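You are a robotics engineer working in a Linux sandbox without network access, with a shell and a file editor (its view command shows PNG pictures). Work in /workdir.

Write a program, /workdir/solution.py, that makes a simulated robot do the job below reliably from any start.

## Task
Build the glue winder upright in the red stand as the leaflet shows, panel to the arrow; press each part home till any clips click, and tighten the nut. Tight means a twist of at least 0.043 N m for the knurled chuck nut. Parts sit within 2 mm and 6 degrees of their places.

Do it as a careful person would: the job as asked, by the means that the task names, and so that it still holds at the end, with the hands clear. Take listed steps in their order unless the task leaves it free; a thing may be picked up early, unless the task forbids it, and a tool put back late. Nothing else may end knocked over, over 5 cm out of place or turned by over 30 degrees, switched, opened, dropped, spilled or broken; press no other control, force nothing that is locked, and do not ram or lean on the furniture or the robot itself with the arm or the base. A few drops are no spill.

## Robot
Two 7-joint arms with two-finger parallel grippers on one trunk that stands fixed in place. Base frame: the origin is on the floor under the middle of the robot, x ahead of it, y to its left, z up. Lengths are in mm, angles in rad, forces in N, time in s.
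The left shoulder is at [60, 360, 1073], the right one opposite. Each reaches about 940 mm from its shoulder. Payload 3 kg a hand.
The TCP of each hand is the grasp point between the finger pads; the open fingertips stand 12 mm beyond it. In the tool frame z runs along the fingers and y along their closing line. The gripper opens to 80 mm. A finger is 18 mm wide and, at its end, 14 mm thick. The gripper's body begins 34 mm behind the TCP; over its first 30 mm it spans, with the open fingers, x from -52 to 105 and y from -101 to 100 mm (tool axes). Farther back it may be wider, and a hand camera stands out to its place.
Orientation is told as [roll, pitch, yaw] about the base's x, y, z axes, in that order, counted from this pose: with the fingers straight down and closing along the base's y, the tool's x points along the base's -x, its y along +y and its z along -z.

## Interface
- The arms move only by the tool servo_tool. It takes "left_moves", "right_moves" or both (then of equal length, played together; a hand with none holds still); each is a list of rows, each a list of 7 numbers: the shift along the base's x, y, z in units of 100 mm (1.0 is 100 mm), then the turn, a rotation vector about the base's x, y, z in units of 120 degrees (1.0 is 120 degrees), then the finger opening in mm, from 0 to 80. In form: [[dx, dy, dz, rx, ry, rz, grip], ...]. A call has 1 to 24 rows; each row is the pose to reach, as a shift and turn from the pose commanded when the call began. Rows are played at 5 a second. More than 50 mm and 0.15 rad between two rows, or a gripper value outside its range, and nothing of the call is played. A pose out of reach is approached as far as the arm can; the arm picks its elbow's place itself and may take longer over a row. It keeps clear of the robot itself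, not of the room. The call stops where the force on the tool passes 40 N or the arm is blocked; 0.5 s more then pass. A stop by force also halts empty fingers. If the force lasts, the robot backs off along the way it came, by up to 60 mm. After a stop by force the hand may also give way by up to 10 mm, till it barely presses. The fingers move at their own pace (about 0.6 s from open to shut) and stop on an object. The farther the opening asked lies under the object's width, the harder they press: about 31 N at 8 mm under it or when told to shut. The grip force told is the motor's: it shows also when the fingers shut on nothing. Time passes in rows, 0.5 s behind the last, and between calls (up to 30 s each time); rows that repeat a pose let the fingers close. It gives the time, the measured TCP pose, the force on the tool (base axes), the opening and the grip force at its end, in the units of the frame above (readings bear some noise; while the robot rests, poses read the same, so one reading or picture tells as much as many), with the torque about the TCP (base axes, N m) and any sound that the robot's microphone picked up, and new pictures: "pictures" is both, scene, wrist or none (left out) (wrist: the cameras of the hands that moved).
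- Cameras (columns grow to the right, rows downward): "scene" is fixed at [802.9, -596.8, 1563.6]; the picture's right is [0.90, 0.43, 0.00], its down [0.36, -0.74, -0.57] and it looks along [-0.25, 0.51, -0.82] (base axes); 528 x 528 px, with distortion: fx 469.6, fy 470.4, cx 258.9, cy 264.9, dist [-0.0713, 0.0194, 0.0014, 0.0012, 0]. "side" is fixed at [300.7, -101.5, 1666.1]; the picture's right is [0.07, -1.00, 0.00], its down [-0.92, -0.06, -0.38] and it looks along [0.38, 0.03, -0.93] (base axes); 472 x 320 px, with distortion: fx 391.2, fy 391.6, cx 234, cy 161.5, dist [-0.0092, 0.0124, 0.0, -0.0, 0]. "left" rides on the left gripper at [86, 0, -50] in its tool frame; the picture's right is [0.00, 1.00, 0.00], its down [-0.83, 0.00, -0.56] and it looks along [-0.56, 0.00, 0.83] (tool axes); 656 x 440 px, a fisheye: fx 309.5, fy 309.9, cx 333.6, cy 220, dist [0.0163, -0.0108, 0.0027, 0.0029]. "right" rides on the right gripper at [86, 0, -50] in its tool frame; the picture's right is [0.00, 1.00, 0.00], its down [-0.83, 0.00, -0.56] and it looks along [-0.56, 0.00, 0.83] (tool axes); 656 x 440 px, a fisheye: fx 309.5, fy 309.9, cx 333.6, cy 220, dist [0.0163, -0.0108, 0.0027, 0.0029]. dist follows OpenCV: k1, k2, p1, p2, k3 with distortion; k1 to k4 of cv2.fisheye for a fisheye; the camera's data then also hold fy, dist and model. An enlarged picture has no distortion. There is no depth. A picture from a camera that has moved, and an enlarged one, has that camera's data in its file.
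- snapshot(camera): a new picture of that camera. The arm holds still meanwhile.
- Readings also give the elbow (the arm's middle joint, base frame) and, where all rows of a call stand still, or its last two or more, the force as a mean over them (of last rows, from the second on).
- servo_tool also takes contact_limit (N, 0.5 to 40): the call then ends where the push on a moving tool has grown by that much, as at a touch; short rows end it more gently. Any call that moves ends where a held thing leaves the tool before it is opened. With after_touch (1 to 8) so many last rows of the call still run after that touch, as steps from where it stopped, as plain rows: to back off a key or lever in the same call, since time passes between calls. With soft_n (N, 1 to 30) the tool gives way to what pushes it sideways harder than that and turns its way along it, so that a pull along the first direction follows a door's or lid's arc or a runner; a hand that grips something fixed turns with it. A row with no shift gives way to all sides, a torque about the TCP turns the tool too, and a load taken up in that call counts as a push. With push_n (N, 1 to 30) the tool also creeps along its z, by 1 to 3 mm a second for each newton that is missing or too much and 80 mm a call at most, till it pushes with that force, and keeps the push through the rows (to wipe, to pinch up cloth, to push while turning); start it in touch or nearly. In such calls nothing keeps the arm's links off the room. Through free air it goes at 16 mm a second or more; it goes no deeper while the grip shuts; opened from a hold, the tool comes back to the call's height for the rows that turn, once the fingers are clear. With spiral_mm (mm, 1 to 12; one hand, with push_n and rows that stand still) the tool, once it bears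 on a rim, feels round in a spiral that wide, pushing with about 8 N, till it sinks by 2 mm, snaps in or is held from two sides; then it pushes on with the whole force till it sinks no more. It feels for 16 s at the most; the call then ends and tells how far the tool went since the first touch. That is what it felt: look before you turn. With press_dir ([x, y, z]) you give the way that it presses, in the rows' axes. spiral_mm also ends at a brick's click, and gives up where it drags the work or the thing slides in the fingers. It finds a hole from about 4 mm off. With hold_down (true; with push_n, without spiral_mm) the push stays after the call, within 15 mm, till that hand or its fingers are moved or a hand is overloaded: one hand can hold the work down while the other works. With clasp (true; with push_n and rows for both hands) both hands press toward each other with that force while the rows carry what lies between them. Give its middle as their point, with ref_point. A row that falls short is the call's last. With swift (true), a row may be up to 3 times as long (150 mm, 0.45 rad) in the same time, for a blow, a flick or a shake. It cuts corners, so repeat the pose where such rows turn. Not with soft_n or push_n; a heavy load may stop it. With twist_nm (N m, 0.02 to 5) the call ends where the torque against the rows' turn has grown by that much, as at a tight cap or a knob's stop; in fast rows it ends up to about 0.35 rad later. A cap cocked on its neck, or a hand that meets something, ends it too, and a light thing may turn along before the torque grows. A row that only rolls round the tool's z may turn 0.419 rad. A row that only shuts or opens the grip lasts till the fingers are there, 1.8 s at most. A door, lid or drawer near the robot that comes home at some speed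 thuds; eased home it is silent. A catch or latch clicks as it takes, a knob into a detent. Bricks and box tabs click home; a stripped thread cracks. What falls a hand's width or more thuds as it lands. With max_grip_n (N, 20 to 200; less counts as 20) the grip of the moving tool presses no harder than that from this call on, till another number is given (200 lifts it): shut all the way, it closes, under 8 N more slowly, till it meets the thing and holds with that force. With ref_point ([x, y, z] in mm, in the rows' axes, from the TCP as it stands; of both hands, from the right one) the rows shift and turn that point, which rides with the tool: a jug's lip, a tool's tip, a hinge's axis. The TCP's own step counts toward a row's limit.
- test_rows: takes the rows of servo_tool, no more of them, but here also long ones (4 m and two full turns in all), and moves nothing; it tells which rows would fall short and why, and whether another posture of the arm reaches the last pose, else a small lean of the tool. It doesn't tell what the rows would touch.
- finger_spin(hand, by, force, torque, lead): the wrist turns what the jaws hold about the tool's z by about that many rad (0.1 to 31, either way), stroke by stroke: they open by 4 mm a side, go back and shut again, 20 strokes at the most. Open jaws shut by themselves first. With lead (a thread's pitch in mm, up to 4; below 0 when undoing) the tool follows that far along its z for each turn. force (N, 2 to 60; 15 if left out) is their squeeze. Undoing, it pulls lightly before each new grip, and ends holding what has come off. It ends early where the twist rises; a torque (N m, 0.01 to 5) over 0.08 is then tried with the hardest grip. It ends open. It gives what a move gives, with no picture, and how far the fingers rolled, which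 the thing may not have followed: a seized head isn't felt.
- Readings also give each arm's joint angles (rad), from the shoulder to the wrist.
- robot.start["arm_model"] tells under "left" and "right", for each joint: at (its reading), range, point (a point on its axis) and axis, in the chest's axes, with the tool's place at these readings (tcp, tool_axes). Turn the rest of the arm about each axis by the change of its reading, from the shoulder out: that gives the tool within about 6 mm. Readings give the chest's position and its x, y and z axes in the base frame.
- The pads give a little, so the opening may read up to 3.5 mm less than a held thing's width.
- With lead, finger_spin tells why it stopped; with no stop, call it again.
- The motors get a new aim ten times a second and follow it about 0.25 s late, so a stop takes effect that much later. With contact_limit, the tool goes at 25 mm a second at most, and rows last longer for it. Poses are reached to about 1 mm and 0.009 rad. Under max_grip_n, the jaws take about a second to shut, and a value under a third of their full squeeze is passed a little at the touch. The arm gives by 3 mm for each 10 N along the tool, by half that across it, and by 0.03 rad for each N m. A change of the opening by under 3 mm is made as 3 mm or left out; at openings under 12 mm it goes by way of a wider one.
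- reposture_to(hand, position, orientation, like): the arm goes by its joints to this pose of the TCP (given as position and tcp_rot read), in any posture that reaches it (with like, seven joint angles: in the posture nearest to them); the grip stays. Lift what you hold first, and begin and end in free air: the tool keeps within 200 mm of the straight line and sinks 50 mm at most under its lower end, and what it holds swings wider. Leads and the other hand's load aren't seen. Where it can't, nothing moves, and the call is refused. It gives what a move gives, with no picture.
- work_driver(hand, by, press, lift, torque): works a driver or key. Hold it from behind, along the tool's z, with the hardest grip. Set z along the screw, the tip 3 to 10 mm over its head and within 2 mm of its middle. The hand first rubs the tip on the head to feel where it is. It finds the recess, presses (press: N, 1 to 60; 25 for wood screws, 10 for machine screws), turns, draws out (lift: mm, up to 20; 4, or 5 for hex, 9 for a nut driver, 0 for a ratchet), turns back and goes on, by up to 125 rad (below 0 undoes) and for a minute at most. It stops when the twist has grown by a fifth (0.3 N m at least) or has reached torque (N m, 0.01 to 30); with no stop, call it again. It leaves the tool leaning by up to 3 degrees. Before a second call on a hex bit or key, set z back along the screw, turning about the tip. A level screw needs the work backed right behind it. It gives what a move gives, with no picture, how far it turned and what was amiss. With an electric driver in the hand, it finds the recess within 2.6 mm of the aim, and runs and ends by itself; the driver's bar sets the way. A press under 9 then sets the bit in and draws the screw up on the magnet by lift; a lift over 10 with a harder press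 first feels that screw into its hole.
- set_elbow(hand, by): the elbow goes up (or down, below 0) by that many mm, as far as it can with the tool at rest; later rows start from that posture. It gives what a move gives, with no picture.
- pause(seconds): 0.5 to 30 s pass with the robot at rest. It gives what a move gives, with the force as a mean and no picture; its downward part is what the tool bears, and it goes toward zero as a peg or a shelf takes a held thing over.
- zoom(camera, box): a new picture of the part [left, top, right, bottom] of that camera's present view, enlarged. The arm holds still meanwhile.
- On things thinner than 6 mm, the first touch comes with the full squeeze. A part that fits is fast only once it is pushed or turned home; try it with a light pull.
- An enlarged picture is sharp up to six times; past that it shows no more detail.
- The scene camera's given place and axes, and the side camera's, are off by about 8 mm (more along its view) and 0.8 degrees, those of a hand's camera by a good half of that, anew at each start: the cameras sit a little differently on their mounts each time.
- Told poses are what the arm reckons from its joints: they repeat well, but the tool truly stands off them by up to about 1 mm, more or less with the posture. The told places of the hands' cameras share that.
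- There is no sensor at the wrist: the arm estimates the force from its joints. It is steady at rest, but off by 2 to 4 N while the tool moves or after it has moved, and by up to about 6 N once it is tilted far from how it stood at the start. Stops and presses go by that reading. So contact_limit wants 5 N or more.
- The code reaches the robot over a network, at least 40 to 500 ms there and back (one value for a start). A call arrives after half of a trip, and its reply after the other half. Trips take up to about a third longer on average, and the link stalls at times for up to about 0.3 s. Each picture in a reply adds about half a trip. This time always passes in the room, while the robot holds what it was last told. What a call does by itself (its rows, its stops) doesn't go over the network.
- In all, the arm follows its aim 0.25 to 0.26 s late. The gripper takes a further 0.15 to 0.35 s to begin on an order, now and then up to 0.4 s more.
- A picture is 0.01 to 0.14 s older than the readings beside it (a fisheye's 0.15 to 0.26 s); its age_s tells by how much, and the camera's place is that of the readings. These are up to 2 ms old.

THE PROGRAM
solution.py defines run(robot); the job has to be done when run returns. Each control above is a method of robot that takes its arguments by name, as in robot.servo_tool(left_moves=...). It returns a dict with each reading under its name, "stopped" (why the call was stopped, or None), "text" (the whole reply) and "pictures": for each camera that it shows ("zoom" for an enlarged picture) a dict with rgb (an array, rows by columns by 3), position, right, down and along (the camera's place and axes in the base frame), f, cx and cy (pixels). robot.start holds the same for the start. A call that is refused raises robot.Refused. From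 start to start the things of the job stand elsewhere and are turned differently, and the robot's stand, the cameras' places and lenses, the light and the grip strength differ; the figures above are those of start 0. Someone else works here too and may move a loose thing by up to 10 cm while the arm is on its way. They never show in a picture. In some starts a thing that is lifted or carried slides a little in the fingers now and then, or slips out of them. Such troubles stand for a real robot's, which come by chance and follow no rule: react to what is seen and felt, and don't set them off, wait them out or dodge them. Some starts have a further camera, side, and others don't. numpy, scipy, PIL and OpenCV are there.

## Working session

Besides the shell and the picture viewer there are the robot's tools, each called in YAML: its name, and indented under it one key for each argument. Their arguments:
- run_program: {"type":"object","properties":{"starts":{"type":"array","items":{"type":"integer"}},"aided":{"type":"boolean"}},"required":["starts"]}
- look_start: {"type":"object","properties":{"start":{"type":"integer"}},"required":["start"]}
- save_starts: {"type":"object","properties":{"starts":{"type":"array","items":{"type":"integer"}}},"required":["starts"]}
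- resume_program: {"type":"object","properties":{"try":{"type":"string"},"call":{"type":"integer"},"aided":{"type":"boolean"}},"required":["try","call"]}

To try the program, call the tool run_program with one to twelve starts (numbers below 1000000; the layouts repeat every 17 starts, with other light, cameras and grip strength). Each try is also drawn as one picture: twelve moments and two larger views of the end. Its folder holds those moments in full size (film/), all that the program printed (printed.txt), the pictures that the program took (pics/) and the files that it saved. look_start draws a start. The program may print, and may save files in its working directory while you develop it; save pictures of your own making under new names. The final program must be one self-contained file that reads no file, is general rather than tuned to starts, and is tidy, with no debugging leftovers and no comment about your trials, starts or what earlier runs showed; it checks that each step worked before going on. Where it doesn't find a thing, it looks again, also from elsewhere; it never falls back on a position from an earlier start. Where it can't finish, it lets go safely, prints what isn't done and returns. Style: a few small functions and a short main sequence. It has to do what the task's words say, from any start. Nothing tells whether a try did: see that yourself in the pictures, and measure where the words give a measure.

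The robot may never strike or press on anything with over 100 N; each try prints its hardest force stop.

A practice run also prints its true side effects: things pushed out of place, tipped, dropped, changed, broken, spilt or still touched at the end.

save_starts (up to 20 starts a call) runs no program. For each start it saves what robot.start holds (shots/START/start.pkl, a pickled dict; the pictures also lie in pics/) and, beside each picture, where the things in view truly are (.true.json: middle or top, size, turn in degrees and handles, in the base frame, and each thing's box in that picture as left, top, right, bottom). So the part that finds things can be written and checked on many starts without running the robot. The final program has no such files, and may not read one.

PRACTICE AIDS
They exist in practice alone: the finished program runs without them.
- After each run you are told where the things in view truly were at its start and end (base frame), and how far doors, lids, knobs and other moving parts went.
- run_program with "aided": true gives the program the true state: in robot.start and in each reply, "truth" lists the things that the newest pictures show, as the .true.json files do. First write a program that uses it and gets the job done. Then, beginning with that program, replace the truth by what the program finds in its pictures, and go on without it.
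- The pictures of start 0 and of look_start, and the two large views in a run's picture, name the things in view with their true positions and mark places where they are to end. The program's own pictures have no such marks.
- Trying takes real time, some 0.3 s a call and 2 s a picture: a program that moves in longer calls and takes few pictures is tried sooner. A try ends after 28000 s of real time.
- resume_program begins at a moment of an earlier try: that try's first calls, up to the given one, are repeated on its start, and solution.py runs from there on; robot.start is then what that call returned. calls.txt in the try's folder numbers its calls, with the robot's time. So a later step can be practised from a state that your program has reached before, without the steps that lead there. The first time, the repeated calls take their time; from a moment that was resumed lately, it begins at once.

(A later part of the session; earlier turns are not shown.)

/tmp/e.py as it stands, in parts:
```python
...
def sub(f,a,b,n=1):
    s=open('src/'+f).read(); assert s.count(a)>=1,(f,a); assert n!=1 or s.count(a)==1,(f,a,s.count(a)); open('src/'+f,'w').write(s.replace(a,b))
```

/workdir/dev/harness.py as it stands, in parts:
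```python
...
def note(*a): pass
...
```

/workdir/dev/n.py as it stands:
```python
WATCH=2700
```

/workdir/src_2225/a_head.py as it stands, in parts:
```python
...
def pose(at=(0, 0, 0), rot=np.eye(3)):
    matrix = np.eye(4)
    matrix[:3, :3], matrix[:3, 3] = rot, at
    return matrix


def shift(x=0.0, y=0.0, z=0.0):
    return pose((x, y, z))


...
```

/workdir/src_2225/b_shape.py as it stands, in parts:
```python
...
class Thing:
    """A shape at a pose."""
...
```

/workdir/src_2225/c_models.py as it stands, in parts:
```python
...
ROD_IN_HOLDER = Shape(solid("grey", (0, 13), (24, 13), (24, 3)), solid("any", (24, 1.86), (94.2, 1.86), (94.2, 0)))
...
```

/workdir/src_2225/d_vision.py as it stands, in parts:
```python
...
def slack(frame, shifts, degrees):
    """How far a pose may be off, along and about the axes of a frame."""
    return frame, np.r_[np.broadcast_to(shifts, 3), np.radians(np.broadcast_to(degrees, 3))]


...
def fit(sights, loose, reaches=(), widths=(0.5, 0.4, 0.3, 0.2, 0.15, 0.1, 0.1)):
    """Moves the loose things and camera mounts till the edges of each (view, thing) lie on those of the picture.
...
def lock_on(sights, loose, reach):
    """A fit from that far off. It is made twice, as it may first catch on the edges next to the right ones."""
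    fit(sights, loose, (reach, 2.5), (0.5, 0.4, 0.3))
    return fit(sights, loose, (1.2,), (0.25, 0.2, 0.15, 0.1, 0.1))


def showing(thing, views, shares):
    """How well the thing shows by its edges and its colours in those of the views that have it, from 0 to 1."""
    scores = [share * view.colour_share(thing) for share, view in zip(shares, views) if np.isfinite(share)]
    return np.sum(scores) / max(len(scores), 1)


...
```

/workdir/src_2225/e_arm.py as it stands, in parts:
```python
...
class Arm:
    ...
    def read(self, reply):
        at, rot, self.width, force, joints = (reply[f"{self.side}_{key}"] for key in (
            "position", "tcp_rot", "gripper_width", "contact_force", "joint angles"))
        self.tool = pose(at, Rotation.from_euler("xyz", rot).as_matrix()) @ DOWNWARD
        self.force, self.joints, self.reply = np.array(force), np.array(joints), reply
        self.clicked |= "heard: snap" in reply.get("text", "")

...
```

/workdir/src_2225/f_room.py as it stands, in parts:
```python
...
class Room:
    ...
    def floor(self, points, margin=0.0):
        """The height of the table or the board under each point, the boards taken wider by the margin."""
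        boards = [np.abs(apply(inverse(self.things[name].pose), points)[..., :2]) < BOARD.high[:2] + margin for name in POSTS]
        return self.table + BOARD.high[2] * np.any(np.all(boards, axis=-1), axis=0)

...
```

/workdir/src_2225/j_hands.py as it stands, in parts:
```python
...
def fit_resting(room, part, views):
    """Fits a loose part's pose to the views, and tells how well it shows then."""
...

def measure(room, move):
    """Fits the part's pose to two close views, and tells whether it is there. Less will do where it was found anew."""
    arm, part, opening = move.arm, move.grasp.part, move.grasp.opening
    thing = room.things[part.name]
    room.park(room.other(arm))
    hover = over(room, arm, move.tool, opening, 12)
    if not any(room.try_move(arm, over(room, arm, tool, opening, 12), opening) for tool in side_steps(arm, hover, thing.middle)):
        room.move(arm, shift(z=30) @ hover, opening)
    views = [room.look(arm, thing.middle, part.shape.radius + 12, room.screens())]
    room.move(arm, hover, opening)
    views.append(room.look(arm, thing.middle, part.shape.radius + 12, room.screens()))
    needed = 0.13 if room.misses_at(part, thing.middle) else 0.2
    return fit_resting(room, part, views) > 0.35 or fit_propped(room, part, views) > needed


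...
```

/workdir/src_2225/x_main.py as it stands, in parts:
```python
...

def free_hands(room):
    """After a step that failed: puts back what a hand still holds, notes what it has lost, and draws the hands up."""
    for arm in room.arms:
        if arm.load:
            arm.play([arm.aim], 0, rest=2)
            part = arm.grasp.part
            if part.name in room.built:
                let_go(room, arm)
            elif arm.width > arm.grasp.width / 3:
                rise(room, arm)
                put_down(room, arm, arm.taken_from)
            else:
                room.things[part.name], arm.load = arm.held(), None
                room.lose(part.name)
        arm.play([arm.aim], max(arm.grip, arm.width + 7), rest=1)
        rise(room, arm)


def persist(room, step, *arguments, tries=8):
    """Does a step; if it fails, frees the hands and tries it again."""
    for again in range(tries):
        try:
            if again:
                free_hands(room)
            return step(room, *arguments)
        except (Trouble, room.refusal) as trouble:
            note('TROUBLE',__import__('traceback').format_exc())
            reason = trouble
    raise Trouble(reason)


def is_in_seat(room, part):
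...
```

```bash
cd /workdir; python3 - <<'E'
exec(open('/tmp/e.py').read())
sub('j_hands.py','''def measure(room, move):''','''def fit_in_holder(room, part, views):
    """As fit_resting, for the rod, which leans a little in a holder that hides its foot."""
    thing = room.things[part.name]
    both = Thing(ROD_IN_HOLDER, shift(*thing.pose[:2, 3], room.floor(thing.middle)))
    lock_on([(view, both) for view in views], {both: slack(both.pose, (4, 4, 0.1), (1.5, 1.5, 0.1))}, 6)
    thing.pose = both.pose
    shares = fit([(view, thing) for view in views], {thing: slack(thing.pose, (1, 1, 0.01), (1, 1, 0.1))},
                 (1.2,), (0.25, 0.2, 0.15, 0.1))
    note('  shown %.2f'%showing(thing, views, np.nan_to_num(shares)))
    return showing(thing, views, np.nan_to_num(shares))


def measure(room, move):''')
sub('j_hands.py','''    return fit_resting(room, part, views) > 0.35 or''','''    if part.name == "rod" and thing.pose[2, 2] > 0.9:
        return fit_in_holder(room, part, views) > needed
    return fit_resting(room, part, views) > 0.35 or''')
E
cat src/e_arm.py | sed -n 60,188p; cat src/h_survey.py
```

```text
            step = upward + ease * (slopes.T @ np.linalg.solve(slopes * ease @ slopes.T + 1e-3 * np.eye(6), error - slopes @ upward))
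            joints = np.clip(joints + step * min(1, 0.5 / np.abs(step).max()), low, high)
        return None

    def reach(self, goal, spare=SPARE_AT_LEAST):
        """Joint angles that reach the goal with the elbow up, or None."""
        if np.linalg.norm(apply(goal, -207 * Z) - self.points[0]) > 810:
            return None
        facing, middle = np.radians(heading(goal[:3, 3] - self.points[0])), (self.low[6] + self.high[6]) / 2
        roll = (facing + np.radians(swing_and_roll(goal)[3]) - middle + np.pi) % (2 * np.pi) - np.pi + middle
        return self.solve(goal, np.clip([facing, 0.6, 0, 1.9, 0, 0.65, roll], self.low + spare, self.high - spare), spare, 25)

    def balls(self, joints, with_hand=False):
        """Middles and radii of balls that cover the arm from the shoulder to the flange, or to the fingers."""
        tool, points, axes = self.forward(joints)
        shoulder, elbow, wrist = points[[0, 3, 4]]
        ends = [(0, 0, -215), (0, 0, -150), (0, -55, -65), (0, 55, -65), (70, 0, -70), (0, 0, -20)][:6 if with_hand else 2]
        middles = np.array([*np.linspace(shoulder, elbow, 3), *np.linspace(elbow, wrist, 5)[1:4], wrist + 60 * axes[5],
                            wrist - 60 * axes[5], *apply(tool, ends)])
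        return middles, np.array([90, 90, 90, 75, 75, 80, 62, 62, 62, 58, 58, 58, 50, 55][:len(middles)])


class Arm:
    """One arm with its gripper and its hand camera."""

    def __init__(self, robot, side):
        self.robot, self.side, self.chain = robot, side, Chain(robot.start, side)
        self.lens, self.tint, self.clicked = robot.start["pictures"][side], np.ones(3), False
        self.read(robot.start)
        self.aim, self.grip, self.load, self.grasp, self.taken_from = self.tool, 80.0, None, None, None
        axes = np.transpose([self.lens[key] for key in ("right", "down", "along")])
        self.mount = inverse(self.tool) @ pose(self.lens["position"], Rotation.from_matrix(axes).as_matrix())
        self.home = self.high_up(pose(self.chain.points[0] * (2, 1.06, 1)) @ DOWNWARD, 400)

    def read(self, reply):
        at, rot, self.width, force, joints = (reply[f"{self.side}_{key}"] for key in (
            "position", "tcp_rot", "gripper_width", "contact_force", "joint angles"))
        self.tool = pose(at, Rotation.from_euler("xyz", rot).as_matrix()) @ DOWNWARD
        self.force, self.joints, self.reply = np.array(force), np.array(joints), reply
        self.clicked |= "heard: snap" in reply.get("text", "")

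    def play(self, poses, grip=None, rest=0, **options):
        """Aims at the poses, one a row, and rests for some rows. Gives the reason if it didn't get there."""
        self.grip = self.grip if grip is None else float(np.clip(grip, 0, 80))
        poses = [*poses, *poses[-1:] * rest]
        while poses:
            count = len(poses) if len(poses) <= 22 else 18
            rows = [[*((p - self.aim)[:3, 3] / 100).tolist(), *(rotvec(self.aim, p) / np.radians(120)).tolist(), self.grip]
                    for p in poses[:count]]
            self.read(self.robot.servo_tool(**{f"{self.side}_moves": rows}, **options))
            if self.reply["stopped"] or "out of reach" in self.reply["text"]:
                self.aim = self.tool
                return self.reply["stopped"] or "at the end of its reach"
            self.aim, poses = poses[count - 1], poses[count:]
        return None

    def go(self, poses, grip=None, rest=0, **options):
        """As play, where nothing should stop the arm."""
        reason = self.play(poses, grip, rest, **options)
        if reason:
            raise Trouble(f"the {self.side} arm was {reason}")

    def set_grip(self, opening, rest=1, **options):
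        self.go([self.aim], opening, rest, **options)

    def aim_for(self, tool):
        """The aim that brings the tool to this pose, given how far it stands off its aim now."""
        return tool @ inverse(self.tool) @ self.aim

    def home_in(self, tool, within=0.7):
        """Goes slowly down to the pose, or till it touches, and tells whether it got there.

        A small roll on the way makes the arm finish even its shortest step."""
        aim = shift(z=2) @ tool
        for _ in range(6):
            self.play([*path(self.aim, aim @ turn(Z, 1.2), speed=4), aim], rest=1, contact_limit=8)
            off, touched = (self.tool - tool)[:3, 3], self.reply["stopped"]
            note('    home_in',off,self.force,touched and 'TOUCH')
            if touched or np.all(np.abs(off) < (within, within, 0.35)):
                break
            aim = pose(self.aim[:3, 3] - off * (0.7, 0.7, 1), tool[:3, :3])
        return distance(self.tool, tool) < 3

    def refold(self, tool, joints):
        """Goes by the joints to a pose in free air, in about this posture."""
        rot = Rotation.from_matrix((tool @ inverse(DOWNWARD))[:3, :3]).as_euler("xyz")
        self.read(self.robot.reposture_to(hand=self.side, position=tool[:3, 3].tolist(), orientation=rot.tolist(), like=joints.tolist()))
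        self.aim = tool if distance(tool, self.tool) < 3 else self.tool

    def high_up(self, tool, out):
        """The pose with the same orientation and bearing in which the wrist stands high, that far out from the shoulder."""
        shoulder = self.chain.points[0]
        wrist = shoulder + out * unit((apply(tool, -207 * Z) - shoulder) * (1, 1, 0)) + 230 * Z
        return pose(wrist + 207 * tool[:3, 2], tool[:3, :3])

    def swung_up(self):
        """The tool's pose if the whole arm swings about its shoulder till the wrist stands high."""
        out = apply(self.aim, -207 * Z) - self.chain.points[0]
        pitch = np.arcsin(min(230 / np.linalg.norm(out), 1)) - np.arcsin(unit(out)[2])
        return about(self.chain.points[0], turn(unit(np.cross(out, Z)), np.degrees(max(pitch, 0)))) @ self.aim

    def effort(self, tool):
        """A cost that is low for poses near the shoulder with the camera on the robot's side."""
        out = tool[:3, 3] - self.chain.points[0]
        return np.linalg.norm(out) / 500 + 0.2 * tool[:3, 0] @ unit(out)

    def has_hold(self, grasp):
        """Whether the fingers stand as far apart as the part is wide."""
        return max(grasp.width - 4, grasp.width / 3) < self.width < grasp.width + 1.5 + abs(grasp.lean) / 16

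    def held(self):
        """The part in the fingers, at its place in the room."""
        return Thing(self.load.shape, self.tool @ self.load.pose)

    def fingers(self):
        return [Thing(FINGER, self.tool @ turn(Z, side) @ shift(y=self.width / 2)) for side in (0, 180)]

    def zoom(self, point, radius):
        """An enlarged picture of a ball round a point, with the camera's colour cast taken out."""
        x, y, z = apply(inverse(self.tool @ self.mount), point)
        slant, lens = np.arctan2(np.hypot(x, y), z), self.lens
        slant *= 1 + sum(k * slant ** (2 * i + 2) for i, k in enumerate(lens["dist"]))
        middle = np.array([lens["cx"], lens["cy"]]) + lens["f"] * slant * unit([x, y])
        size = np.array(lens["rgb"].shape[1::-1])
        half = np.clip(lens["f"] * np.arctan(radius / np.linalg.norm([x, y, z])), 30, size.min() / 2 - 1)
        middle = np.clip(middle, half, size - half - 1)
        box = np.round(np.r_[middle - half, middle + half]).astype(int).tolist()
        picture = self.robot.zoom(camera=self.side, box=box)["pictures"]["zoom"]
        return {**picture, "rgb": np.clip(picture["rgb"] / self.tint + 0.5, 0, 255).astype(np.uint8)}


# ---------------------------------------------------------------- getting to know the table

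def view_from_above(room, arm, point, radius, away=330):
    """A picture of a place on the table from the arm's side, or None if the arm can't get there."""
    facing = heading(point - arm.chain.points[0])
    stations = [(facing + aside, elevation, away + more)
                for more in (0, 90, 220) for elevation in (62, 52, 72, 40) for aside in (0, 30, -30)]
    return room.look(arm, point, radius) if room.go_to_see(arm, point, stations) else None


def find_stand(room):
    """Finds the stand in wide views of the table and checks it from nearer. Gives each arm's wide view."""
    for ahead, aside in ((600, 170), (520, 330), (720, 60)):
        views = {arm: view for arm, side in zip(room.arms, (1, -1))
                 if (view := view_from_above(room, arm, np.array([ahead, side * aside, room.table]), 450, away=480))}
        for _, stand in search([*views.values()], STAND, "red", [(UPRIGHT, yaw) for yaw in range(0, 90, 10)], room.table)[:3]:
            stand.pose = pose(stand.pose[:3, 3]) @ turn(Z, heading(stand.pose[:3, 0]))
            view = view_from_above(room, room.nearest_arm(stand.middle), stand.middle, 90)
            if not view:
                continue
            quarters = [best_match(view, [turned(stand, quarter + a) for a in (-6, -3, 0, 3, 6)], 30, 0.8)[1]
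                        for quarter in (0, 90, 180, 270)]
            score, stand = max(((confirm(each, [view], lean=0.1), each) for each in quarters), key=lambda pair: pair[0])
            if score > 0.25:
                room.things.update({"stand": stand, "leaflet": Thing(LEAFLET, stand.pose @ shift(y=160)),
                                    "next kit": Thing(NEXT_KIT, stand.pose), "wall": Thing(WALL, stand.pose)})
                return views
    raise Trouble("the red stand is nowhere to be seen")


def find_mount(fingers, mount):
    """Moves the camera's mount till each (view, finger) agrees, and tells how well they do then, from 0 to 1."""
    def agreement(at):
        mount.pose = at
        return sum(view.match(finger, 18, 0.6)[0] for view, finger in fingers)

    mount.pose = max([mount.pose @ shift(z=depth) for depth in range(-27, 28, 3)], key=agreement)
    fit(fingers, {mount: slack(mount.pose, (8, 8, 2), 0.01)}, (18, 6, 3), ())
    return np.nanmean(fit(fingers, {mount: slack(mount.pose, 4, 0.6)}, (3, 1.5)))


def calibrate(room, arm):
    """Finds how the camera truly sits on the hand and its colour cast, from pictures of the fingers; then the stand by it."""
    stand, fingers, sights = room.things["stand"], [], []
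    facing = heading(stand.middle - arm.chain.points[0])
    for opening, asides in zip((70, 50, 30), ((0, 15, -15), (70, 55, 40, 25, 10), (-70, -55, -40, -25, -10))):
        if room.go_to_see(arm, stand.middle, [(facing + aside, elevation, away) for away, elevation in (
                (260, 55), (380, 45), (550, 40)) for aside in asides]):
            sights.append((room.look(arm, stand.middle, 65), stand))
        arm.set_grip(opening, rest=3)
        view = View(arm.zoom(arm.tool[:3, 3], opening / 2 + 32), np.eye(4), arm.mount, [Thing(PALM, np.eye(4))])
        fingers += [(view, Thing(FINGER, inverse(arm.tool) @ finger.pose)) for finger in arm.fingers()]
    mount = Thing(None, arm.mount)
    for view, _ in fingers + sights:
        view.mount = mount
    if find_mount(fingers, mount) < 0.3:
        raise Trouble(f"the {arm.side} camera doesn't show its fingers where they should be")
    white = np.median(np.concatenate([view.shades(finger, "white") for view, finger in fingers]), axis=0)
    arm.mount, arm.tint = mount.pose, np.clip(arm.tint * white / white[1] / FINGERS_WHITE, 0.8, 1.2)
    fit(sights, {stand: slack(stand.pose, 20, (0.1, 0.1, 3))}, (25, 4, 2))


def find_fixtures(room, overviews, views):
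    """Finds the leaflet and the two boards, each near its place round the stand."""
    stand = room.things["stand"].pose
    room.table = stand[2, 3]
    room.things.update({"bolts": Thing(BOLTS, stand), "next kit": Thing(NEXT_KIT, stand), "wall": Thing(WALL, stand)})
    for name, shape, at in (("leaflet", LEAFLET, (-10, 195)), ("left board", BOARD, (-150, -15)), ("right board", BOARD, (155, -25))):
        guesses = [Thing(shape, stand @ shift(*at) @ turn(Z, yaw)) for yaw in np.arange(-15, 15.1, 1.5)]
        found = [best_match(view, guesses, 90, 2.5)[1] for view in overviews]
        scores = [np.nanmean(np.r_[0, fit([(view, thing) for view in overviews + views], {thing: slack(
            thing.pose, (10, 10, 0.1), (0.01, 0.01, 2))}, widths=(6, 5, 4, 3, 2, 1.5, 1))]) for thing in found]
        thing = found[np.argmax(np.multiply(scores, [sum(view.colour_share(each) for view in overviews) for each in found]))]
        room.things[name] = thing if shape is LEAFLET else Thing(POSTS[name], thing.pose)


def close_views(room, thing):
    """Close views of the thing from two sides, as far as an arm gets there."""
    nearest = room.nearest_arm(thing.middle)
    for way in (1, -1):
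        for arm in (nearest, room.other(nearest)):
            facing = heading(thing.middle - arm.chain.points[0])
            room.park(room.other(arm))
            if room.go_to_see(arm, thing.middle, [(facing + way * aside, elevation, away) for away, elevation in (
                    (230, 55), (260, 70), (330, 50), (450, 45)) for aside in (40, 20, 0, -20, -40)]):
                yield room.look(arm, thing.middle, thing.shape.radius + 25, room.screens())
                break


def second_look(room, thing):
    """Whether a close view from another side, if one can be had, bears out that the thing is there."""
    view = next(close_views(room, thing), None)
    if not view:
        return True
    thing.pose = best_match(view, [turned(thing, yaw) for yaw in (0, -5, 5, 180, 175, 185)], 12, 0.5)[1].pose
    return confirm(thing, [view], play=(3, 3, 1)) > 0.22


def identify(room, parts, views, tumbled=False):
    """Notes those of the parts that the views show, the surest first and no two in one place."""
    for effort in (1, 3, 8):
        for view in views:
            view.screens += [thing for thing in room.screens() if thing not in view.screens]
        found = [(likely * score, part, seen) for part in parts if part.name not in room.things
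                 for shape, stances, likely in part.guises(tumbled)
                 for score, seen in search(views, shape, part.colour, stances, room.table + 4, room.on_table, effort, part.mark)]
        for score, part, seen in sorted(found, key=lambda each: -each[0]):
            if score > 0.26 / effort ** 0.4 and part.name not in room.things and room.has_place_for(part, seen.pose):
                if score > 0.45 or second_look(room, seen):
                    room.things[part.name] = Thing(part.shape, seen.pose)


def scan(room, places, away=330):
    """Views of these places (in the stand's axes), each by the arm nearest to it."""
    points, views = apply(room.things["stand"].pose, places), []
    for arm in room.arms:
        mine = [point for point in points if room.nearest_arm(point) is arm]
        if mine:
            room.park(room.other(arm))
        views += [view_from_above(room, arm, point, 0.41 * away, away) for point in mine]
    return [view for view in views if view]


TILES = [(x, y, 0) for i, x in enumerate((-240, -80, 80, 240)) for y in (-150, -10, 130)[::(-1) ** i]]


def survey(room):
    overviews = find_stand(room)
    for arm in sorted(room.arms, key=lambda arm: arm is room.nearest_arm(room.things["stand"].middle)):
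        room.park(room.other(arm))
        calibrate(room, arm)
    for arm, view in overviews.items():
        view.mount.pose = arm.mount
    views = scan(room, TILES)
    find_fixtures(room, [*overviews.values()], views)
    identify(room, PARTS.values(), views)
    for part in PARTS.values():
        if part.name not in room.things:
            find(room, part)


def find(room, part):
    """Looks for a part that has gone astray: round where it was last, then all over the table, then from farther off.

    Once it is spotted, two close views show how it lies. Tells whether it was found."""
    last = apply(inverse(room.things["stand"].pose), room.misses.get(part.name, np.zeros((0, 3)))[-1:]) * (1, 1, 0)
    for places, away in ((np.reshape([(at - 30 * X, at + 30 * X) for at in last], (-1, 3)), 330), (TILES, 300), (TILES, 420)):
        identify(room, [part], scan(room, places, away), tumbled=True)
        if part.name in room.things:
            views, spotted = [*close_views(room, room.things[part.name])], room.things.pop(part.name)
            identify(room, [part], views, tumbled=True)
            room.things.setdefault(part.name, spotted)
            return True
    del room.misses.get(part.name, [])[:-1]
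    return False
```

```bash
cd /workdir; cat src/f_room.py
```

```text
# ---------------------------------------------------------------- moving about

TABLE_HEIGHT = 740.0  # a first guess, till the stand is found


def finger_boxes(narrowest, widest):
    """Boxes round the fingers between two openings, in the tool's axes."""
    boxes = np.array([[(-8.7, 0, -5), (8.7, 14.2, 10.3)], [(-6, 0, 10), (6, 14.2, 12.4)], [(-10.5, 8, -36), (10.5, 27, -5)]])
    boxes += np.array([[0, narrowest / 2, 0], [0, widest / 2, 0]])
    return np.r_[boxes, np.sort(boxes * (1, -1, 1), axis=1)]


def hand_boxes(opening, load=None):
    """Boxes round the fingers, the hand and what it holds, in the tool's axes."""
    held = [] if load is None else [[(each.min(axis=0), each.max(axis=0)) for each in np.array_split(
        load.dots[np.argsort(load.shape.skin[:, 2])], 4)]]
    return np.concatenate([finger_boxes(0, opening), HAND, *held])


def gap(boxes, tool, points):
    """The least gap between boxes on the tool and these points, up to 25 mm."""
    local, (low, high) = tool[:3, :3].T @ points.T - (tool[:3, 3] @ tool[:3, :3])[:, None], boxes.transpose(1, 2, 0)[..., None]
    local = local[:, None, np.all((local > low.min(axis=1) - 25) & (local < high.max(axis=1) + 25), axis=0)]
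    return np.maximum(low - local, local - high).max(axis=0).min(initial=25)


def lowest(boxes, tool):
    return tool[2, 3] + np.minimum(boxes[:, 0] * tool[2, :3], boxes[:, 1] * tool[2, :3]).sum(axis=1).min()


class Room:
    """The two arms and what is known of their surroundings."""

    def __init__(self, robot):
        self.arms, self.refusal = [Arm(robot, side) for side in ("left", "right")], robot.Refused
        self.things, self.built, self.table = {}, ["stand"], TABLE_HEIGHT
        self.misses, self.tried = {}, []  # where parts were sought in vain, and where the hands have gripped in this step

    def other(self, arm):
        return self.arms[arm is self.arms[0]]

    def nearest_arm(self, point):
        return min(self.arms, key=lambda arm: np.linalg.norm(arm.chain.points[0] - point))

    def loose(self):
        return [name for name in self.things if name in PARTS and name not in self.built]

    def lose(self, name):
        """Notes that a part isn't where it was thought to be."""
        self.misses.setdefault(name, []).append(self.things.pop(name).middle)

    def misses_at(self, part, point):
        return sum(np.linalg.norm(point - miss) < 6 for miss in self.misses.get(part.name, ()))

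    def screens(self):
        return [thing for name, thing in self.things.items() if name not in (*POSTS, "bolts")]

    def dots(self, without=()):
        return np.concatenate([np.zeros((0, 3))] + [t.dots for name, t in self.things.items() if name not in without])

    def floor(self, points, margin=0.0):
        """The height of the table or the board under each point, the boards taken wider by the margin."""
        boards = [np.abs(apply(inverse(self.things[name].pose), points)[..., :2]) < BOARD.high[:2] + margin for name in POSTS]
        return self.table + BOARD.high[2] * np.any(np.all(boards, axis=-1), axis=0)

    def on_table(self, point):
        x, y, _ = apply(inverse(self.things["stand"].pose), point)
        return -315 < x < 400 and -240 < y < 220

    def has_place_for(self, part, at):
        """Whether a part may be there: on the table, not in another thing and not where it was twice sought in vain."""
        thing = Thing(part.shape, at)
        others, (along, behind, _) = cKDTree(self.dots(without=POSTS)), apply(inverse(self.things["leaflet"].pose), thing.middle)
        return (self.on_table(thing.middle) and (behind < 0 or abs(along) > LEAFLET.high[0]) and -12 < thing.dots[:, 2].min() - self.table < 25
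                and np.mean(others.query(thing.dots)[0] < 2) < 0.15 and self.misses_at(part, thing.middle) < 2)

    def links_leeway(self, arm, joints, dots):
        """How much more room than needed the arm's links have from the table and the things."""
        middles, radii = arm.chain.balls(joints)
        low = middles[:, 2] - radii < dots[:, 2].max(initial=self.table) + 15
        gaps = np.linalg.norm(middles[low, None] - dots[::3], axis=2) - radii[low, None]
        return min(np.min(middles[:, 2] - radii) - self.table - 15, gaps.min(initial=100) - 10)

    def arms_leeway(self, arm, joints):
        """How much more room than needed each piece of the arm has from each of the other one. None may pass over it."""
        other = self.other(arm)
        (mine, my_radii), (theirs, their_radii) = arm.chain.balls(joints, True), other.chain.balls(other.joints, True)
        apart = mine[:, None] - theirs
        return np.minimum(np.linalg.norm(apart, axis=2) - my_radii[:, None] - their_radii - 20,
                          np.linalg.norm(apart[..., :2], axis=2) - 80).ravel()

    def follow(self, arm, joints, poses, dots):
        """The joint angles at the end of these poses, or None if the arm can't go through them."""
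        def leeway():
            return np.r_[self.links_leeway(arm, joints, dots), self.arms_leeway(arm, joints)]

        wanted = np.minimum(leeway() - 3, -6)
        for tool in poses:
            joints = arm.chain.solve(tool, joints)
            if joints is None or np.any(leeway() < wanted):
                return None
        return joints

    def clear_ways(self, arm, start, goal, opening):
        """Paths to the goal on which the hand meets nothing: first those that keep wide of everything, and the lowest first."""
        def room_at(tool):
            return min(gap(boxes, tool, dots), lowest(boxes, tool) - self.table - 4)

        def is_clear(tool, margin):
            wide = [room + 0.2 * (np.linalg.norm((tool - end)[:2, 3]) + angle(tool, end)) for end, room in ends]
            return room_at(tool) >= (min(24, *wide) if margin is None else margin)

        boxes, dots, climb = hand_boxes(opening, arm.load), self.dots(), (goal - start)[2, 3]
        ends = [(end, room_at(end) - 0.5) for end in (start, goal)]
        narrow = min(12, *[room for _, room in ends])
        roll = (swing_and_roll(goal)[3] - swing_and_roll(start)[3] + 180) % 360 - 180
        ways = [(0, 0), (25, 25), *[np.maximum((climb, -climb), 0) + more for more in (0, 30, 70, 120, 180)],
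                *itertools.product((0, 50, 110), repeat=2)]
        for whole_turns, margin in ((0, None), (0, narrow), (0, narrow - 3), (-int(np.sign(roll)), narrow)):
            yield from itertools.islice((path(start, goal, rises, whole_turns) for rises in ways if all(
                is_clear(tool, margin) for tool in path(start, goal, rises, whole_turns, speed=12))), 3)

    def route(self, arm, start, joints, goal, opening):
        """The first clear way to the goal that the arm can go, and the joint angles at its end; or None."""
        for poses in self.clear_ways(arm, start, goal, opening):
            end = self.follow(arm, joints, poses, self.dots())
            if end is not None:
                return poses, end
        return None

    def try_move(self, arm, goal, grip=None, rest=7):
        """Moves the arm to the goal if there is a clear way, and tells whether there was one."""
        if distance(arm.aim, goal) < 3 and angle(arm.aim, goal) < 1 and grip in (None, arm.grip):
            return True
        for _ in range(3):
            way = self.route(arm, arm.aim, arm.joints, goal, max(arm.width, arm.grip if grip is None else grip))
            if not way or not arm.play(way[0], grip, rest):
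                return bool(way)
            if arm.reply["stopped"]:
                raise Trouble(f"the {arm.side} arm was {arm.reply['stopped']}")
        return False

    def lift_high(self, arm):
        """Lifts the hand high over the table, as well as the arm can in its posture. Tells whether it got there."""
        if any(self.try_move(arm, tool, rest=0) for tool in (arm.high_up(arm.aim, 400), arm.swung_up())):
            return True
        self.park(self.other(arm), refold=False)
        for _ in range(3):
            if arm.tool[2, 3] < self.table + 320 and self.arms_leeway(arm, arm.joints).min() > 30:
                arm.play(next(self.clear_ways(arm, arm.aim, arm.swung_up(), arm.width), []))
        return arm.tool[2, 3] > self.table + 280

    def refold_for(self, arm, goal):
        """Lifts the hand high and there folds the arm as the goal needs it. Tells whether that could be done."""
        top = goal if goal is arm.home else arm.high_up(goal, 620)
        postures = (arm.chain.reach(goal, spare) for spare in (SPARE_AT_EASE, SPARE_AT_LEAST))
        way = next(filter(None, (self.route(arm, goal, joints, top, arm.width) for joints in postures if joints is not None)), None)
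        if not way or not self.lift_high(arm):
            return False
        note('  refold',arm.side,arm.joints,way[1])
        arm.refold(top, way[1])
        return True

    def move(self, arm, goal, grip=None, rest=7):
        """Moves the arm to the goal, if need be with the other arm out of the way and in another posture."""
        if self.try_move(arm, goal, grip, rest):
            return
        self.park(self.other(arm))
        if not (self.try_move(arm, goal, grip, rest) or self.refold_for(arm, goal) and self.try_move(arm, goal, grip, rest)):
            raise Trouble(f"the {arm.side} arm finds no clear way")

    def park(self, arm, refold=True):
        if not self.try_move(arm, arm.home, rest=0) and refold:
            self.refold_for(arm, arm.home)

    def make_way_for(self, arm):
        other = self.other(arm)
        if not self.try_move(other, pose(70 * unit((other.aim - arm.aim)[:3, 3])) @ other.aim):
            self.park(other)

    def hands(self):
        return [thing for arm in self.arms for thing in (*arm.fingers(), Thing(PALM, arm.tool))]

    def look(self, arm, point, radius, screens=()):
        return View(arm.zoom(point, radius), arm.tool, arm.mount, [*self.hands(), *screens])

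    def go_to_see(self, arm, point, stations):
        """Brings the arm's camera to the first (azimuth, elevation, distance) from the point that it can reach."""
        boxes, dots = hand_boxes(80), self.dots()
        for azimuth, elevation, away in stations:
            tool = pose(point) @ turn(Z, azimuth) @ turn(Y, -max(35 - elevation, 0)) @ DOWNWARD
            tool[:3, 3] += apply(turn(Z, azimuth) @ turn(Y, elevation), -away * X) - tool[:3, :3] @ arm.mount[:3, 3]
            if gap(boxes, tool, dots) > 20 and lowest(boxes, tool) > self.table + 30:
                joints = arm.chain.reach(tool)
                if joints is not None and self.arms_leeway(arm, joints).min() > 12 and self.try_move(arm, tool, 80):
                    return True
        return False
```

```bash
cd /workdir; python3 - <<'E'
exec(open('/tmp/e.py').read())
sub('x_main.py','''def free_hands(room):''','''PATIENCE = 3000  # s; later than that a step that fails isn't tried again


def free_hands(room):''')
sub('x_main.py','''            reason = trouble
''','''            reason = trouble
        if max(arm.reply.get("t", 0) for arm in room.arms) > PATIENCE:
            break
''')
E
sed -n 1,12p src/x_main.py; sed -n 1,40p dev/dry.py | cut -c1-220; timeout 100 python3 dev/dry.py 36 | cut -c1-300; echo "WATCH=2500" > dev/n.py; dev/mk.sh dev/harness2.py dev/n.py dev/w.py; python3 -m py_compile solution.py && wc -l solution.py
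```

```text
# ---------------------------------------------------------------- the job

PATIENCE = 3000  # s; later than that a step that fails isn't tried again


def free_hands(room):
    """After a step that failed: puts back what a hand still holds, notes what it has lost, and draws the hands up."""
    for arm in room.arms:
        if arm.load:
            arm.play([arm.aim], 0, rest=2)
import os; os.environ['OPENBLAS_NUM_THREADS']='1'
exec(open('/workdir/dev/lib.py').read()); cv2.setNumThreads(1)
import types, glob, collections, traceback
STEP=2.5; DEPTH=5
class Fake:
    class Refused(Exception): pass
    def __init__(s,start):
        s.start=start; s.o=dict(start); s.ch={k:Chain(start,k) for k in('left','right')}; s.calls=0; s.rows=0; s.short=0; s.held={}
        for c in s.ch.values(): c.low=c.low-0.02; c.high=c.high+0.02
        s.cmd={k:pose(start[k+'_position'],Rotation.from_euler('xyz',start[k+'_tcp_rot']).as_matrix())@DOWNWARD for k in s.ch}
    def put(s,k,tool,j):
        s.cmd[k]=tool; s.o.update({k+'_position':tool[:3,3],k+'_tcp_rot':Rotation.from_matrix((tool@inverse(DOWNWARD))[:3,:3]).as_euler('xyz'),k+'_joint angles':j,'stopped':None})
    def reposture_to(s,hand,position,orientation,like):
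        s.calls+=1; s.rows+=25; s.rep=getattr(s,'rep',0)+1
        s.put(hand,pose(position,Rotation.from_euler('xyz',orientation).as_matrix())@DOWNWARD,np.array(like)); return dict(s.o)
    def servo_tool(s,**kw):
        s.calls+=1
        for k in s.ch:
            rows=kw.get(k+'_moves')
            if not rows: continue
            assert len(rows)<=24
            s.rows+=len(rows)+2.5; c0=last=s.cmd[k]; j=np.array(s.o[k+'_joint angles'])
            for r in rows:
                t=pose(c0[:3,3]+100*np.array(r[:3]),Rotation.from_rotvec(np.radians(120)*np.array(r[3:6])).as_matrix()@c0[:3,:3])
                assert distance(t,last)<=50 and np.radians(angle(t,last))<=.15,('row',distance(t,last),angle(t,last))
                n=s.ch[k].solve(t,j,0,25)
                if n is None: s.short+=1; s.where=traceback.extract_stack()[-4].name
                else: j=n
                last=t
            s.put(k,last,j); s.o[k+'_gripper_width']=max(rows[-1][6],s.held.get(k,0))
        return dict(s.o)
def load(k):
    if os.path.exists(f'dev/room{k}.pkl'): st,fr=pickle.load(open(f'dev/room{k}.pkl','rb'))
    else: c=pickle.load(open(sorted(glob.glob(f'runs/*_start{k}/cp_survey.pkl'))[-1],'rb')); st,fr=c['start'],c['room']
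    R=Fake(st); room=Room(R); thaw(room,fr); room.things['wall']=Thing(WALL,room.things['stand'].pose); return R,room
rng=np.random.default_rng(int(os.environ.get('SEED',0)))
Room.look=lambda s,*a,**k: types.SimpleNamespace(colour_share=lambda t:1)
def lock_on(sights,loose,reach):
    for t in loose: t.pose=pose(rng.normal(0,.3,3))@t.pose
fit=lambda sights,*a,**k: np.ones(len(sights))
36 L2 cele:l90/60 geax:r180/15 houg:r270/-90L16S0>lay houg:l270/-60 chuy:r90/-50 colt:r60/-30 nutt:r300/45 arcr120 | calls 354 sim 796 short 0  rep 0 cpu 29
2259 solution.py
```

run_program:
  starts: [74,85,87,89,96,98]

```text
start 74: the program ran to its end; ended at 1612 s after 703 calls; force stops 0; side effects: none; picture: runs/046_start74/film.png
truly, at the start (base frame, mm): tail piece middle [722.0, 161.0, 747.0], turned -152.0 degrees; blue contact board middle [503.0, 79.0, 754.0], turned -45.0 degrees; round cell middle [446.0, 236.0, 757.0], turned -7.0 degrees; green control board middle [544.0, 219.0, 754.0], turned -45.0 degrees; drive motor middle [624.0, 217.0, 756.0], turned -62.0 degrees; gearbox middle [597.0, -92.0, 761.0], turned 177.0 degrees; ball bearing middle [705.0, -76.0, 755.0], turned -47.0 degrees; collet middle [761.0, -71.0, 751.0], turned -3.0 degrees; winding rod middle [848.0, 55.0, 792.0], turned -47.0 degrees; cell sleeve middle [602.0, 18.0, 750.0], turned 44.0 degrees; motor mount middle [359.0, 138.0, 747.0], turned 100.0 degrees; tool housing middle [664.0, -172.0, 753.0], turned -132.0 degrees; nose piece middle [752.0, -128.0, 756.0], turned -47.0 degrees; chuck body middle [539.0, -36.0, 746.0], turned -138.0 degrees; knurled chuck nut middle [660.0, -18.0, 748.0], turned 172.0 degrees; grey parts board middle [548.0, 173.0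, 746.0], turned -45.0 degrees
truly, at the end (base frame, mm): tail piece middle [665.0, 78.0, 761.0], turned 134.0 degrees; blue contact board middle [665.0, 78.0, 763.0], turned -46.0 degrees; round cell middle [664.0, 78.0, 782.0], turned 0.0 degrees; green control board middle [665.0, 78.0, 800.0], turned -47.0 degrees; drive motor middle [665.0, 78.0, 819.0], turned -45.0 degrees; gearbox middle [664.0, 78.0, 845.0], turned 133.0 degrees; ball bearing middle [665.0, 78.0, 844.0], turned -57.0 degrees; winding rod middle [664.0, 78.0, 916.0], turned -40.0 degrees; cell sleeve middle [665.0, 78.0, 785.0], turned 133.0 degrees; motor mount middle [665.0, 78.0, 809.0], turned 133.0 degrees; tool housing middle [665.0, 78.0, 807.0], turned -46.0 degrees; nose piece middle [665.0, 78.0, 853.0], turned -46.0 degrees; chuck body middle [664.0, 78.0, 868.0], turned -125.0 degrees; knurled chuck nut middle [664.0, 78.0, 877.0], turned -14.0 degrees
The glue winder is built and its nut is tight.

start 85: the program ran to its end; ended at 1618 s after 777 calls; force stops 1, the hardest at 40 N; side effects: none; picture: runs/046_start85/film.png
truly, at the start (base frame, mm): tail piece middle [647.0, 50.0, 752.0], turned -79.0 degrees; blue contact board middle [506.0, -57.0, 754.0], turned -43.0 degrees; round cell middle [392.0, -25.0, 748.0], turned -52.0 degrees; green control board middle [541.0, 85.0, 754.0], turned -43.0 degrees; drive motor middle [582.0, -88.0, 751.0], turned -93.0 degrees; gearbox middle [595.0, -139.0, 761.0], turned -68.0 degrees; ball bearing middle [666.0, -225.0, 755.0], turned -45.0 degrees; collet middle [803.0, -217.0, 751.0], turned 103.0 degrees; winding rod middle [804.0, -88.0, 792.0], turned -45.0 degrees; cell sleeve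 middle [511.0, -163.0, 750.0], turned -99.0 degrees; motor mount middle [666.0, 112.0, 751.0], turned 6.0 degrees; tool housing middle [763.0, -18.0, 756.0], turned -158.0 degrees; nose piece middle [716.0, -274.0, 756.0], turned -45.0 degrees; chuck body middle [786.0, -365.0, 746.0], turned 10.0 degrees; knurled chuck nut middle [628.0, -275.0, 748.0], turned -78.0 degrees; grey parts board middle [547.0, 39.0, 746.0], turned -43.0 degrees
truly, at the end (base frame, mm): tail piece middle [665.0, -63.0, 761.0], turned -46.0 degrees; blue contact board middle [665.0, -63.0, 763.0], turned -47.0 degrees; round cell middle [665.0, -63.0, 782.0], turned -61.0 degrees; green control board middle [665.0, -63.0, 800.0], turned -46.0 degrees; drive motor middle [665.0, -63.0, 819.0], turned -44.0 degrees; gearbox middle [665.0, -63.0, 845.0], turned -42.0 degrees; ball bearing middle [665.0, -63.0, 844.0], turned 85.0 degrees; winding rod middle [664.0, -62.0, 916.0], turned -20.0 degrees; cell sleeve middle [665.0, -63.0, 785.0], turned 134.0 degrees; motor mount middle [665.0, -63.0, 809.0], turned 134.0 degrees; tool housing middle [665.0, -63.0, 807.0], turned -46.0 degrees; nose piece middle [665.0, -63.0, 853.0], turned -46.0 degrees; chuck body middle [665.0, -63.0, 868.0], turned -122.0 degrees; knurled chuck nut middle [665.0, -63.0, 877.0], turned 117.0 degrees; door lever middle [714.0, 731.0, 1021.0], turned to -0.0 degrees (shut 0.0, open 40.0)
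truly, parts that move: door lever turns from 0 (shut) to 40 (open) degrees: -0 at the start, -0 to -0 on the way, -0 at the end
The glue winder is built and its nut is tight.

start 87: the program ran to its end; ended at 1500 s after 717 calls; force stops 0; side effects: none; picture: runs/046_start87/film.png
truly, at the start (base frame, mm): tail piece middle [637.0, -7.0, 749.0], turned -12.0 degrees; blue contact board middle [410.0, -74.0, 754.0], turned -46.0 degrees; round cell middle [348.0, 51.0, 757.0], turned -119.0 degrees; green control board middle [453.0, 65.0, 754.0], turned -46.0 degrees; drive motor middle [445.0, -184.0, 751.0], turned 72.0 degrees; gearbox middle [557.0, -29.0, 761.0], turned -1.0 degrees; ball bearing middle [595.0, -225.0, 755.0], turned -45.0 degrees; collet middle [580.0, -122.0, 746.0], turned 132.0 degrees; winding rod middle [733.0, -88.0, 792.0], turned -45.0 degrees; cell sleeve middle [524.0, -132.0, 750.0], turned -30.0 degrees; motor mount middle [550.0, 94.0, 752.0], turned 77.0 degrees; tool housing middle [827.0, -85.0, 753.0], turned 39.0 degrees; nose piece middle [645.0, -274.0, 756.0], turned -45.0 degrees; chuck body middle [518.0, -258.0, 746.0], turned -143.0 degrees; knurled chuck nut middle [457.0, -136.0, 748.0], turned 91.0 degrees; leaflet middle [785.0, 153.0, 873.0], turned -45.0 degrees
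truly, at the end (base frame, mm): tail piece middle [594.0, -63.0, 761.0], turned -46.0 degrees; blue contact board middle [594.0, -63.0, 763.0], turned -46.0 degrees; round cell middle [594.0, -63.0, 782.0], turned -134.0 degrees; green control board middle [594.0, -63.0, 800.0], turned -47.0 degrees; drive motor middle [594.0, -63.0, 819.0], turned -44.0 degrees; gearbox middle [594.0, -63.0, 845.0], turned -41.0 degrees; ball bearing middle [594.0, -63.0, 844.0], turned 38.0 degrees; collet middle [594.0, -63.0, 875.0], turned -31.0 degrees; winding rod middle [594.0, -63.0, 916.0], turned -56.0 degrees; cell sleeve middle [594.0, -63.0, 785.0], turned -46.0 degrees; motor mount middle [594.0, -63.0, 809.0], turned 134.0 degrees; tool housing middle [594.0, -63.0, 807.0], turned -46.0 degrees; nose piece middle [594.0, -63.0, 853.0], turned -46.0 degrees; chuck body middle [594.0, -63.0, 868.0], turned -120.0 degrees; knurled chuck nut middle [594.0, -63.0, 877.0], turned 165.0 degrees; door middle [439.0, 935.0, 999.0], turned to 0.0 degrees (shut 0.0, open 100.0)
truly, parts that move: door turns from 0 (shut) to 100 (open) degrees: 0 at the start, 0 to 0 on the way, 0 at the end
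The glue winder is built and its nut is tight.

start 89: the program crashed; ended at 2403 s after 1161 calls; force stops 0; side effects: none; picture: runs/046_start89/film.png
truly, at the start (base frame, mm): tail piece middle [394.0, 8.0, 747.0], turned 162.0 degrees; blue contact board middle [503.0, 9.0, 754.0], turned -45.0 degrees; round cell middle [539.0, -87.0, 757.0], turned 138.0 degrees; green control board middle [544.0, 149.0, 754.0], turned -45.0 degrees; drive motor middle [592.0, 10.0, 751.0], turned -135.0 degrees; gearbox middle [711.0, 92.0, 761.0], turned -143.0 degrees; ball bearing middle [664.0, -167.0, 755.0], turned -46.0 degrees; winding rod middle [804.0, -33.0, 792.0], turned -46.0 degrees; cell sleeve middle [507.0, 211.0, 750.0], turned 73.0 degrees; motor mount middle [690.0, 207.0, 747.0], turned -162.0 degrees; tool housing middle [830.0, -217.0, 753.0], turned -51.0 degrees; nose piece middle [712.0, -217.0, 756.0], turned -46.0 degrees; chuck body middle [551.0, -123.0, 746.0], turned 98.0 degrees; knurled chuck nut middle [599.0, -51.0, 748.0], turned 11.0 degrees; grey parts board middle [548.0, 103.0, 746.0], turned -45.0 degrees; leaflet middle [867.0, 215.0, 873.0], turned -44.0 degrees
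truly, at the end (base frame, mm): tail piece middle [665.0, 8.0, 761.0], turned 135.0 degrees; blue contact board middle [665.0, 8.0, 763.0], turned -45.0 degrees; round cell middle [665.0, 8.0, 782.0], turned 98.0 degrees; green control board middle [550.0, 153.0, 754.0], turned -45.0 degrees; drive motor middle [592.0, 10.0, 751.0], turned -135.0 degrees; gearbox middle [711.0, 92.0, 761.0], turned -143.0 degrees; ball bearing middle [664.0, -167.0, 755.0], turned -46.0 degrees; collet middle [797.0, -77.0, 751.0], turned 147.0 degrees; winding rod middle [804.0, -33.0, 792.0], turned -46.0 degrees; cell sleeve middle [665.0, 8.0, 785.0], turned -44.0 degrees; motor mount middle [690.0, 207.0, 747.0], turned -162.0 degrees; tool housing middle [830.0, -217.0, 753.0], turned -51.0 degrees; nose piece middle [712.0, -217.0, 756.0], turned -46.0 degrees; chuck body middle [551.0, -123.0, 746.0], turned 98.0 degrees; knurled chuck nut middle [599.0, -51.0, 748.0], turned 11.0 degrees; grey parts board middle [759.0, -125.0, 754.0], turned -46.0 degrees
WATCHDOG

start 96: the program ran to its end; ended at 2222 s after 1154 calls; force stops 0; side effects: none; picture: runs/046_start96/film.png
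truly, at the start (base frame, mm): tail piece middle [457.0, 168.0, 752.0], turned 136.0 degrees; blue contact board middle [468.0, 44.0, 754.0], turned -45.0 degrees; round cell middle [533.0, -134.0, 757.0], turned 113.0 degrees; green control board middle [509.0, 184.0, 754.0], turned -45.0 degrees; drive motor middle [367.0, 55.0, 751.0], turned -52.0 degrees; gearbox middle [542.0, 264.0, 766.0], turned 120.0 degrees; ball bearing middle [609.0, -104.0, 755.0], turned -47.0 degrees; collet middle [554.0, -17.0, 746.0], turned 160.0 degrees; winding rod middle [750.0, 29.0, 792.0], turned -47.0 degrees; cell sleeve middle [688.0, 118.0, 750.0], turned 148.0 degrees; motor mount middle [486.0, 1.0, 750.0], turned -20.0 degrees; tool housing middle [605.0, -47.0, 757.0], turned 164.0 degrees; nose piece middle [657.0, -155.0, 756.0], turned -47.0 degrees; chuck body middle [723.0, 155.0, 746.0], turned -3.0 degrees; knurled chuck nut middle [866.0, 11.0, 748.0], turned -97.0 degrees; grey parts board middle [704.0, -62.0, 754.0], turned -47.0 degrees
truly, at the end (base frame, mm): tail piece middle [630.0, 43.0, 761.0], turned 135.0 degrees; blue contact board middle [629.0, 43.0, 763.0], turned -45.0 degrees; round cell middle [629.0, 43.0, 782.0], turned 60.0 degrees; green control board middle [629.0, 43.0, 800.0], turned -45.0 degrees; drive motor middle [629.0, 43.0, 819.0], turned -44.0 degrees; gearbox middle [630.0, 43.0, 845.0], turned 136.0 degrees; ball bearing middle [630.0, 43.0, 844.0], turned -89.0 degrees; collet middle [630.0, 42.0, 875.0], turned 180.0 degrees; winding rod middle [633.0, 37.0, 915.0], turned -25.0 degrees; cell sleeve middle [630.0, 43.0, 785.0], turned 135.0 degrees; motor mount middle [630.0, 43.0, 809.0], turned -46.0 degrees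; tool housing middle [630.0, 43.0, 807.0], turned -45.0 degrees; nose piece middle [630.0, 43.0, 853.0], turned -45.0 degrees; chuck body middle [630.0, 43.0, 868.0], turned 90.0 degrees; knurled chuck nut middle [667.0, 14.0, 747.0], turned -131.0 degrees
Stopped: the nut is nowhere to be seen. Not done: build the nut in, tighten the nut, set the rod upright.

start 98: the program ran to its end; ended at 1491 s after 672 calls; force stops 0; side effects: none; picture: runs/046_start98/film.png
truly, at the start (base frame, mm): tail piece middle [515.0, 85.0, 752.0], turned -93.0 degrees; blue contact board middle [491.0, 19.0, 754.0], turned -42.0 degrees; round cell middle [515.0, -88.0, 757.0], turned 63.0 degrees; green control board middle [525.0, 161.0, 754.0], turned -42.0 degrees; drive motor middle [585.0, 17.0, 751.0], turned 56.0 degrees; gearbox middle [425.0, -15.0, 761.0], turned 36.0 degrees; ball bearing middle [666.0, -154.0, 755.0], turned -45.0 degrees; winding rod middle [804.0, -17.0, 792.0], turned -45.0 degrees; cell sleeve middle [705.0, 124.0, 750.0], turned 60.0 degrees; motor mount middle [600.0, 233.0, 751.0], turned 35.0 degrees; tool housing middle [621.0, -207.0, 753.0], turned -149.0 degrees; nose piece middle [716.0, -203.0, 756.0], turned -45.0 degrees; chuck body middle [614.0, -71.0, 746.0], turned 96.0 degrees; knurled chuck nut middle [729.0, 81.0, 748.0], turned -45.0 degrees; grey parts board middle [531.0, 115.0, 746.0], turned -42.0 degrees; leaflet middle [861.0, 223.0, 873.0], turned -51.0 degrees
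truly, at the end (base frame, mm): tail piece middle [665.0, 7.0, 761.0], turned -46.0 degrees; blue contact board middle [665.0, 7.0, 763.0], turned -46.0 degrees; round cell middle [665.0, 7.0, 782.0], turned 19.0 degrees; green control board middle [665.0, 7.0, 800.0], turned -46.0 degrees; drive motor middle [665.0, 7.0, 819.0], turned -42.0 degrees; gearbox middle [665.0, 7.0, 845.0], turned -41.0 degrees; ball bearing middle [665.0, 8.0, 844.0], turned -52.0 degrees; winding rod middle [666.0, 9.0, 916.0], turned -53.0 degrees; cell sleeve middle [665.0, 7.0, 785.0], turned 134.0 degrees; motor mount middle [665.0, 7.0, 809.0], turned -45.0 degrees; tool housing middle [665.0, 7.0, 807.0], turned -46.0 degrees; nose piece middle [665.0, 7.0, 853.0], turned -46.0 degrees; chuck body middle [665.0, 8.0, 868.0], turned -118.0 degrees; knurled chuck nut middle [665.0, 8.0, 877.0], turned 156.0 degrees; door lever middle [714.0, 802.0, 1021.0], turned to -0.0 degrees (shut 0.0, open 40.0)
truly, parts that move: door lever turns from 0 (shut) to 40 (open) degrees: -0 at the start, -0 to -0 on the way, -0 at the end
The glue winder is built and its nut is tight.
```

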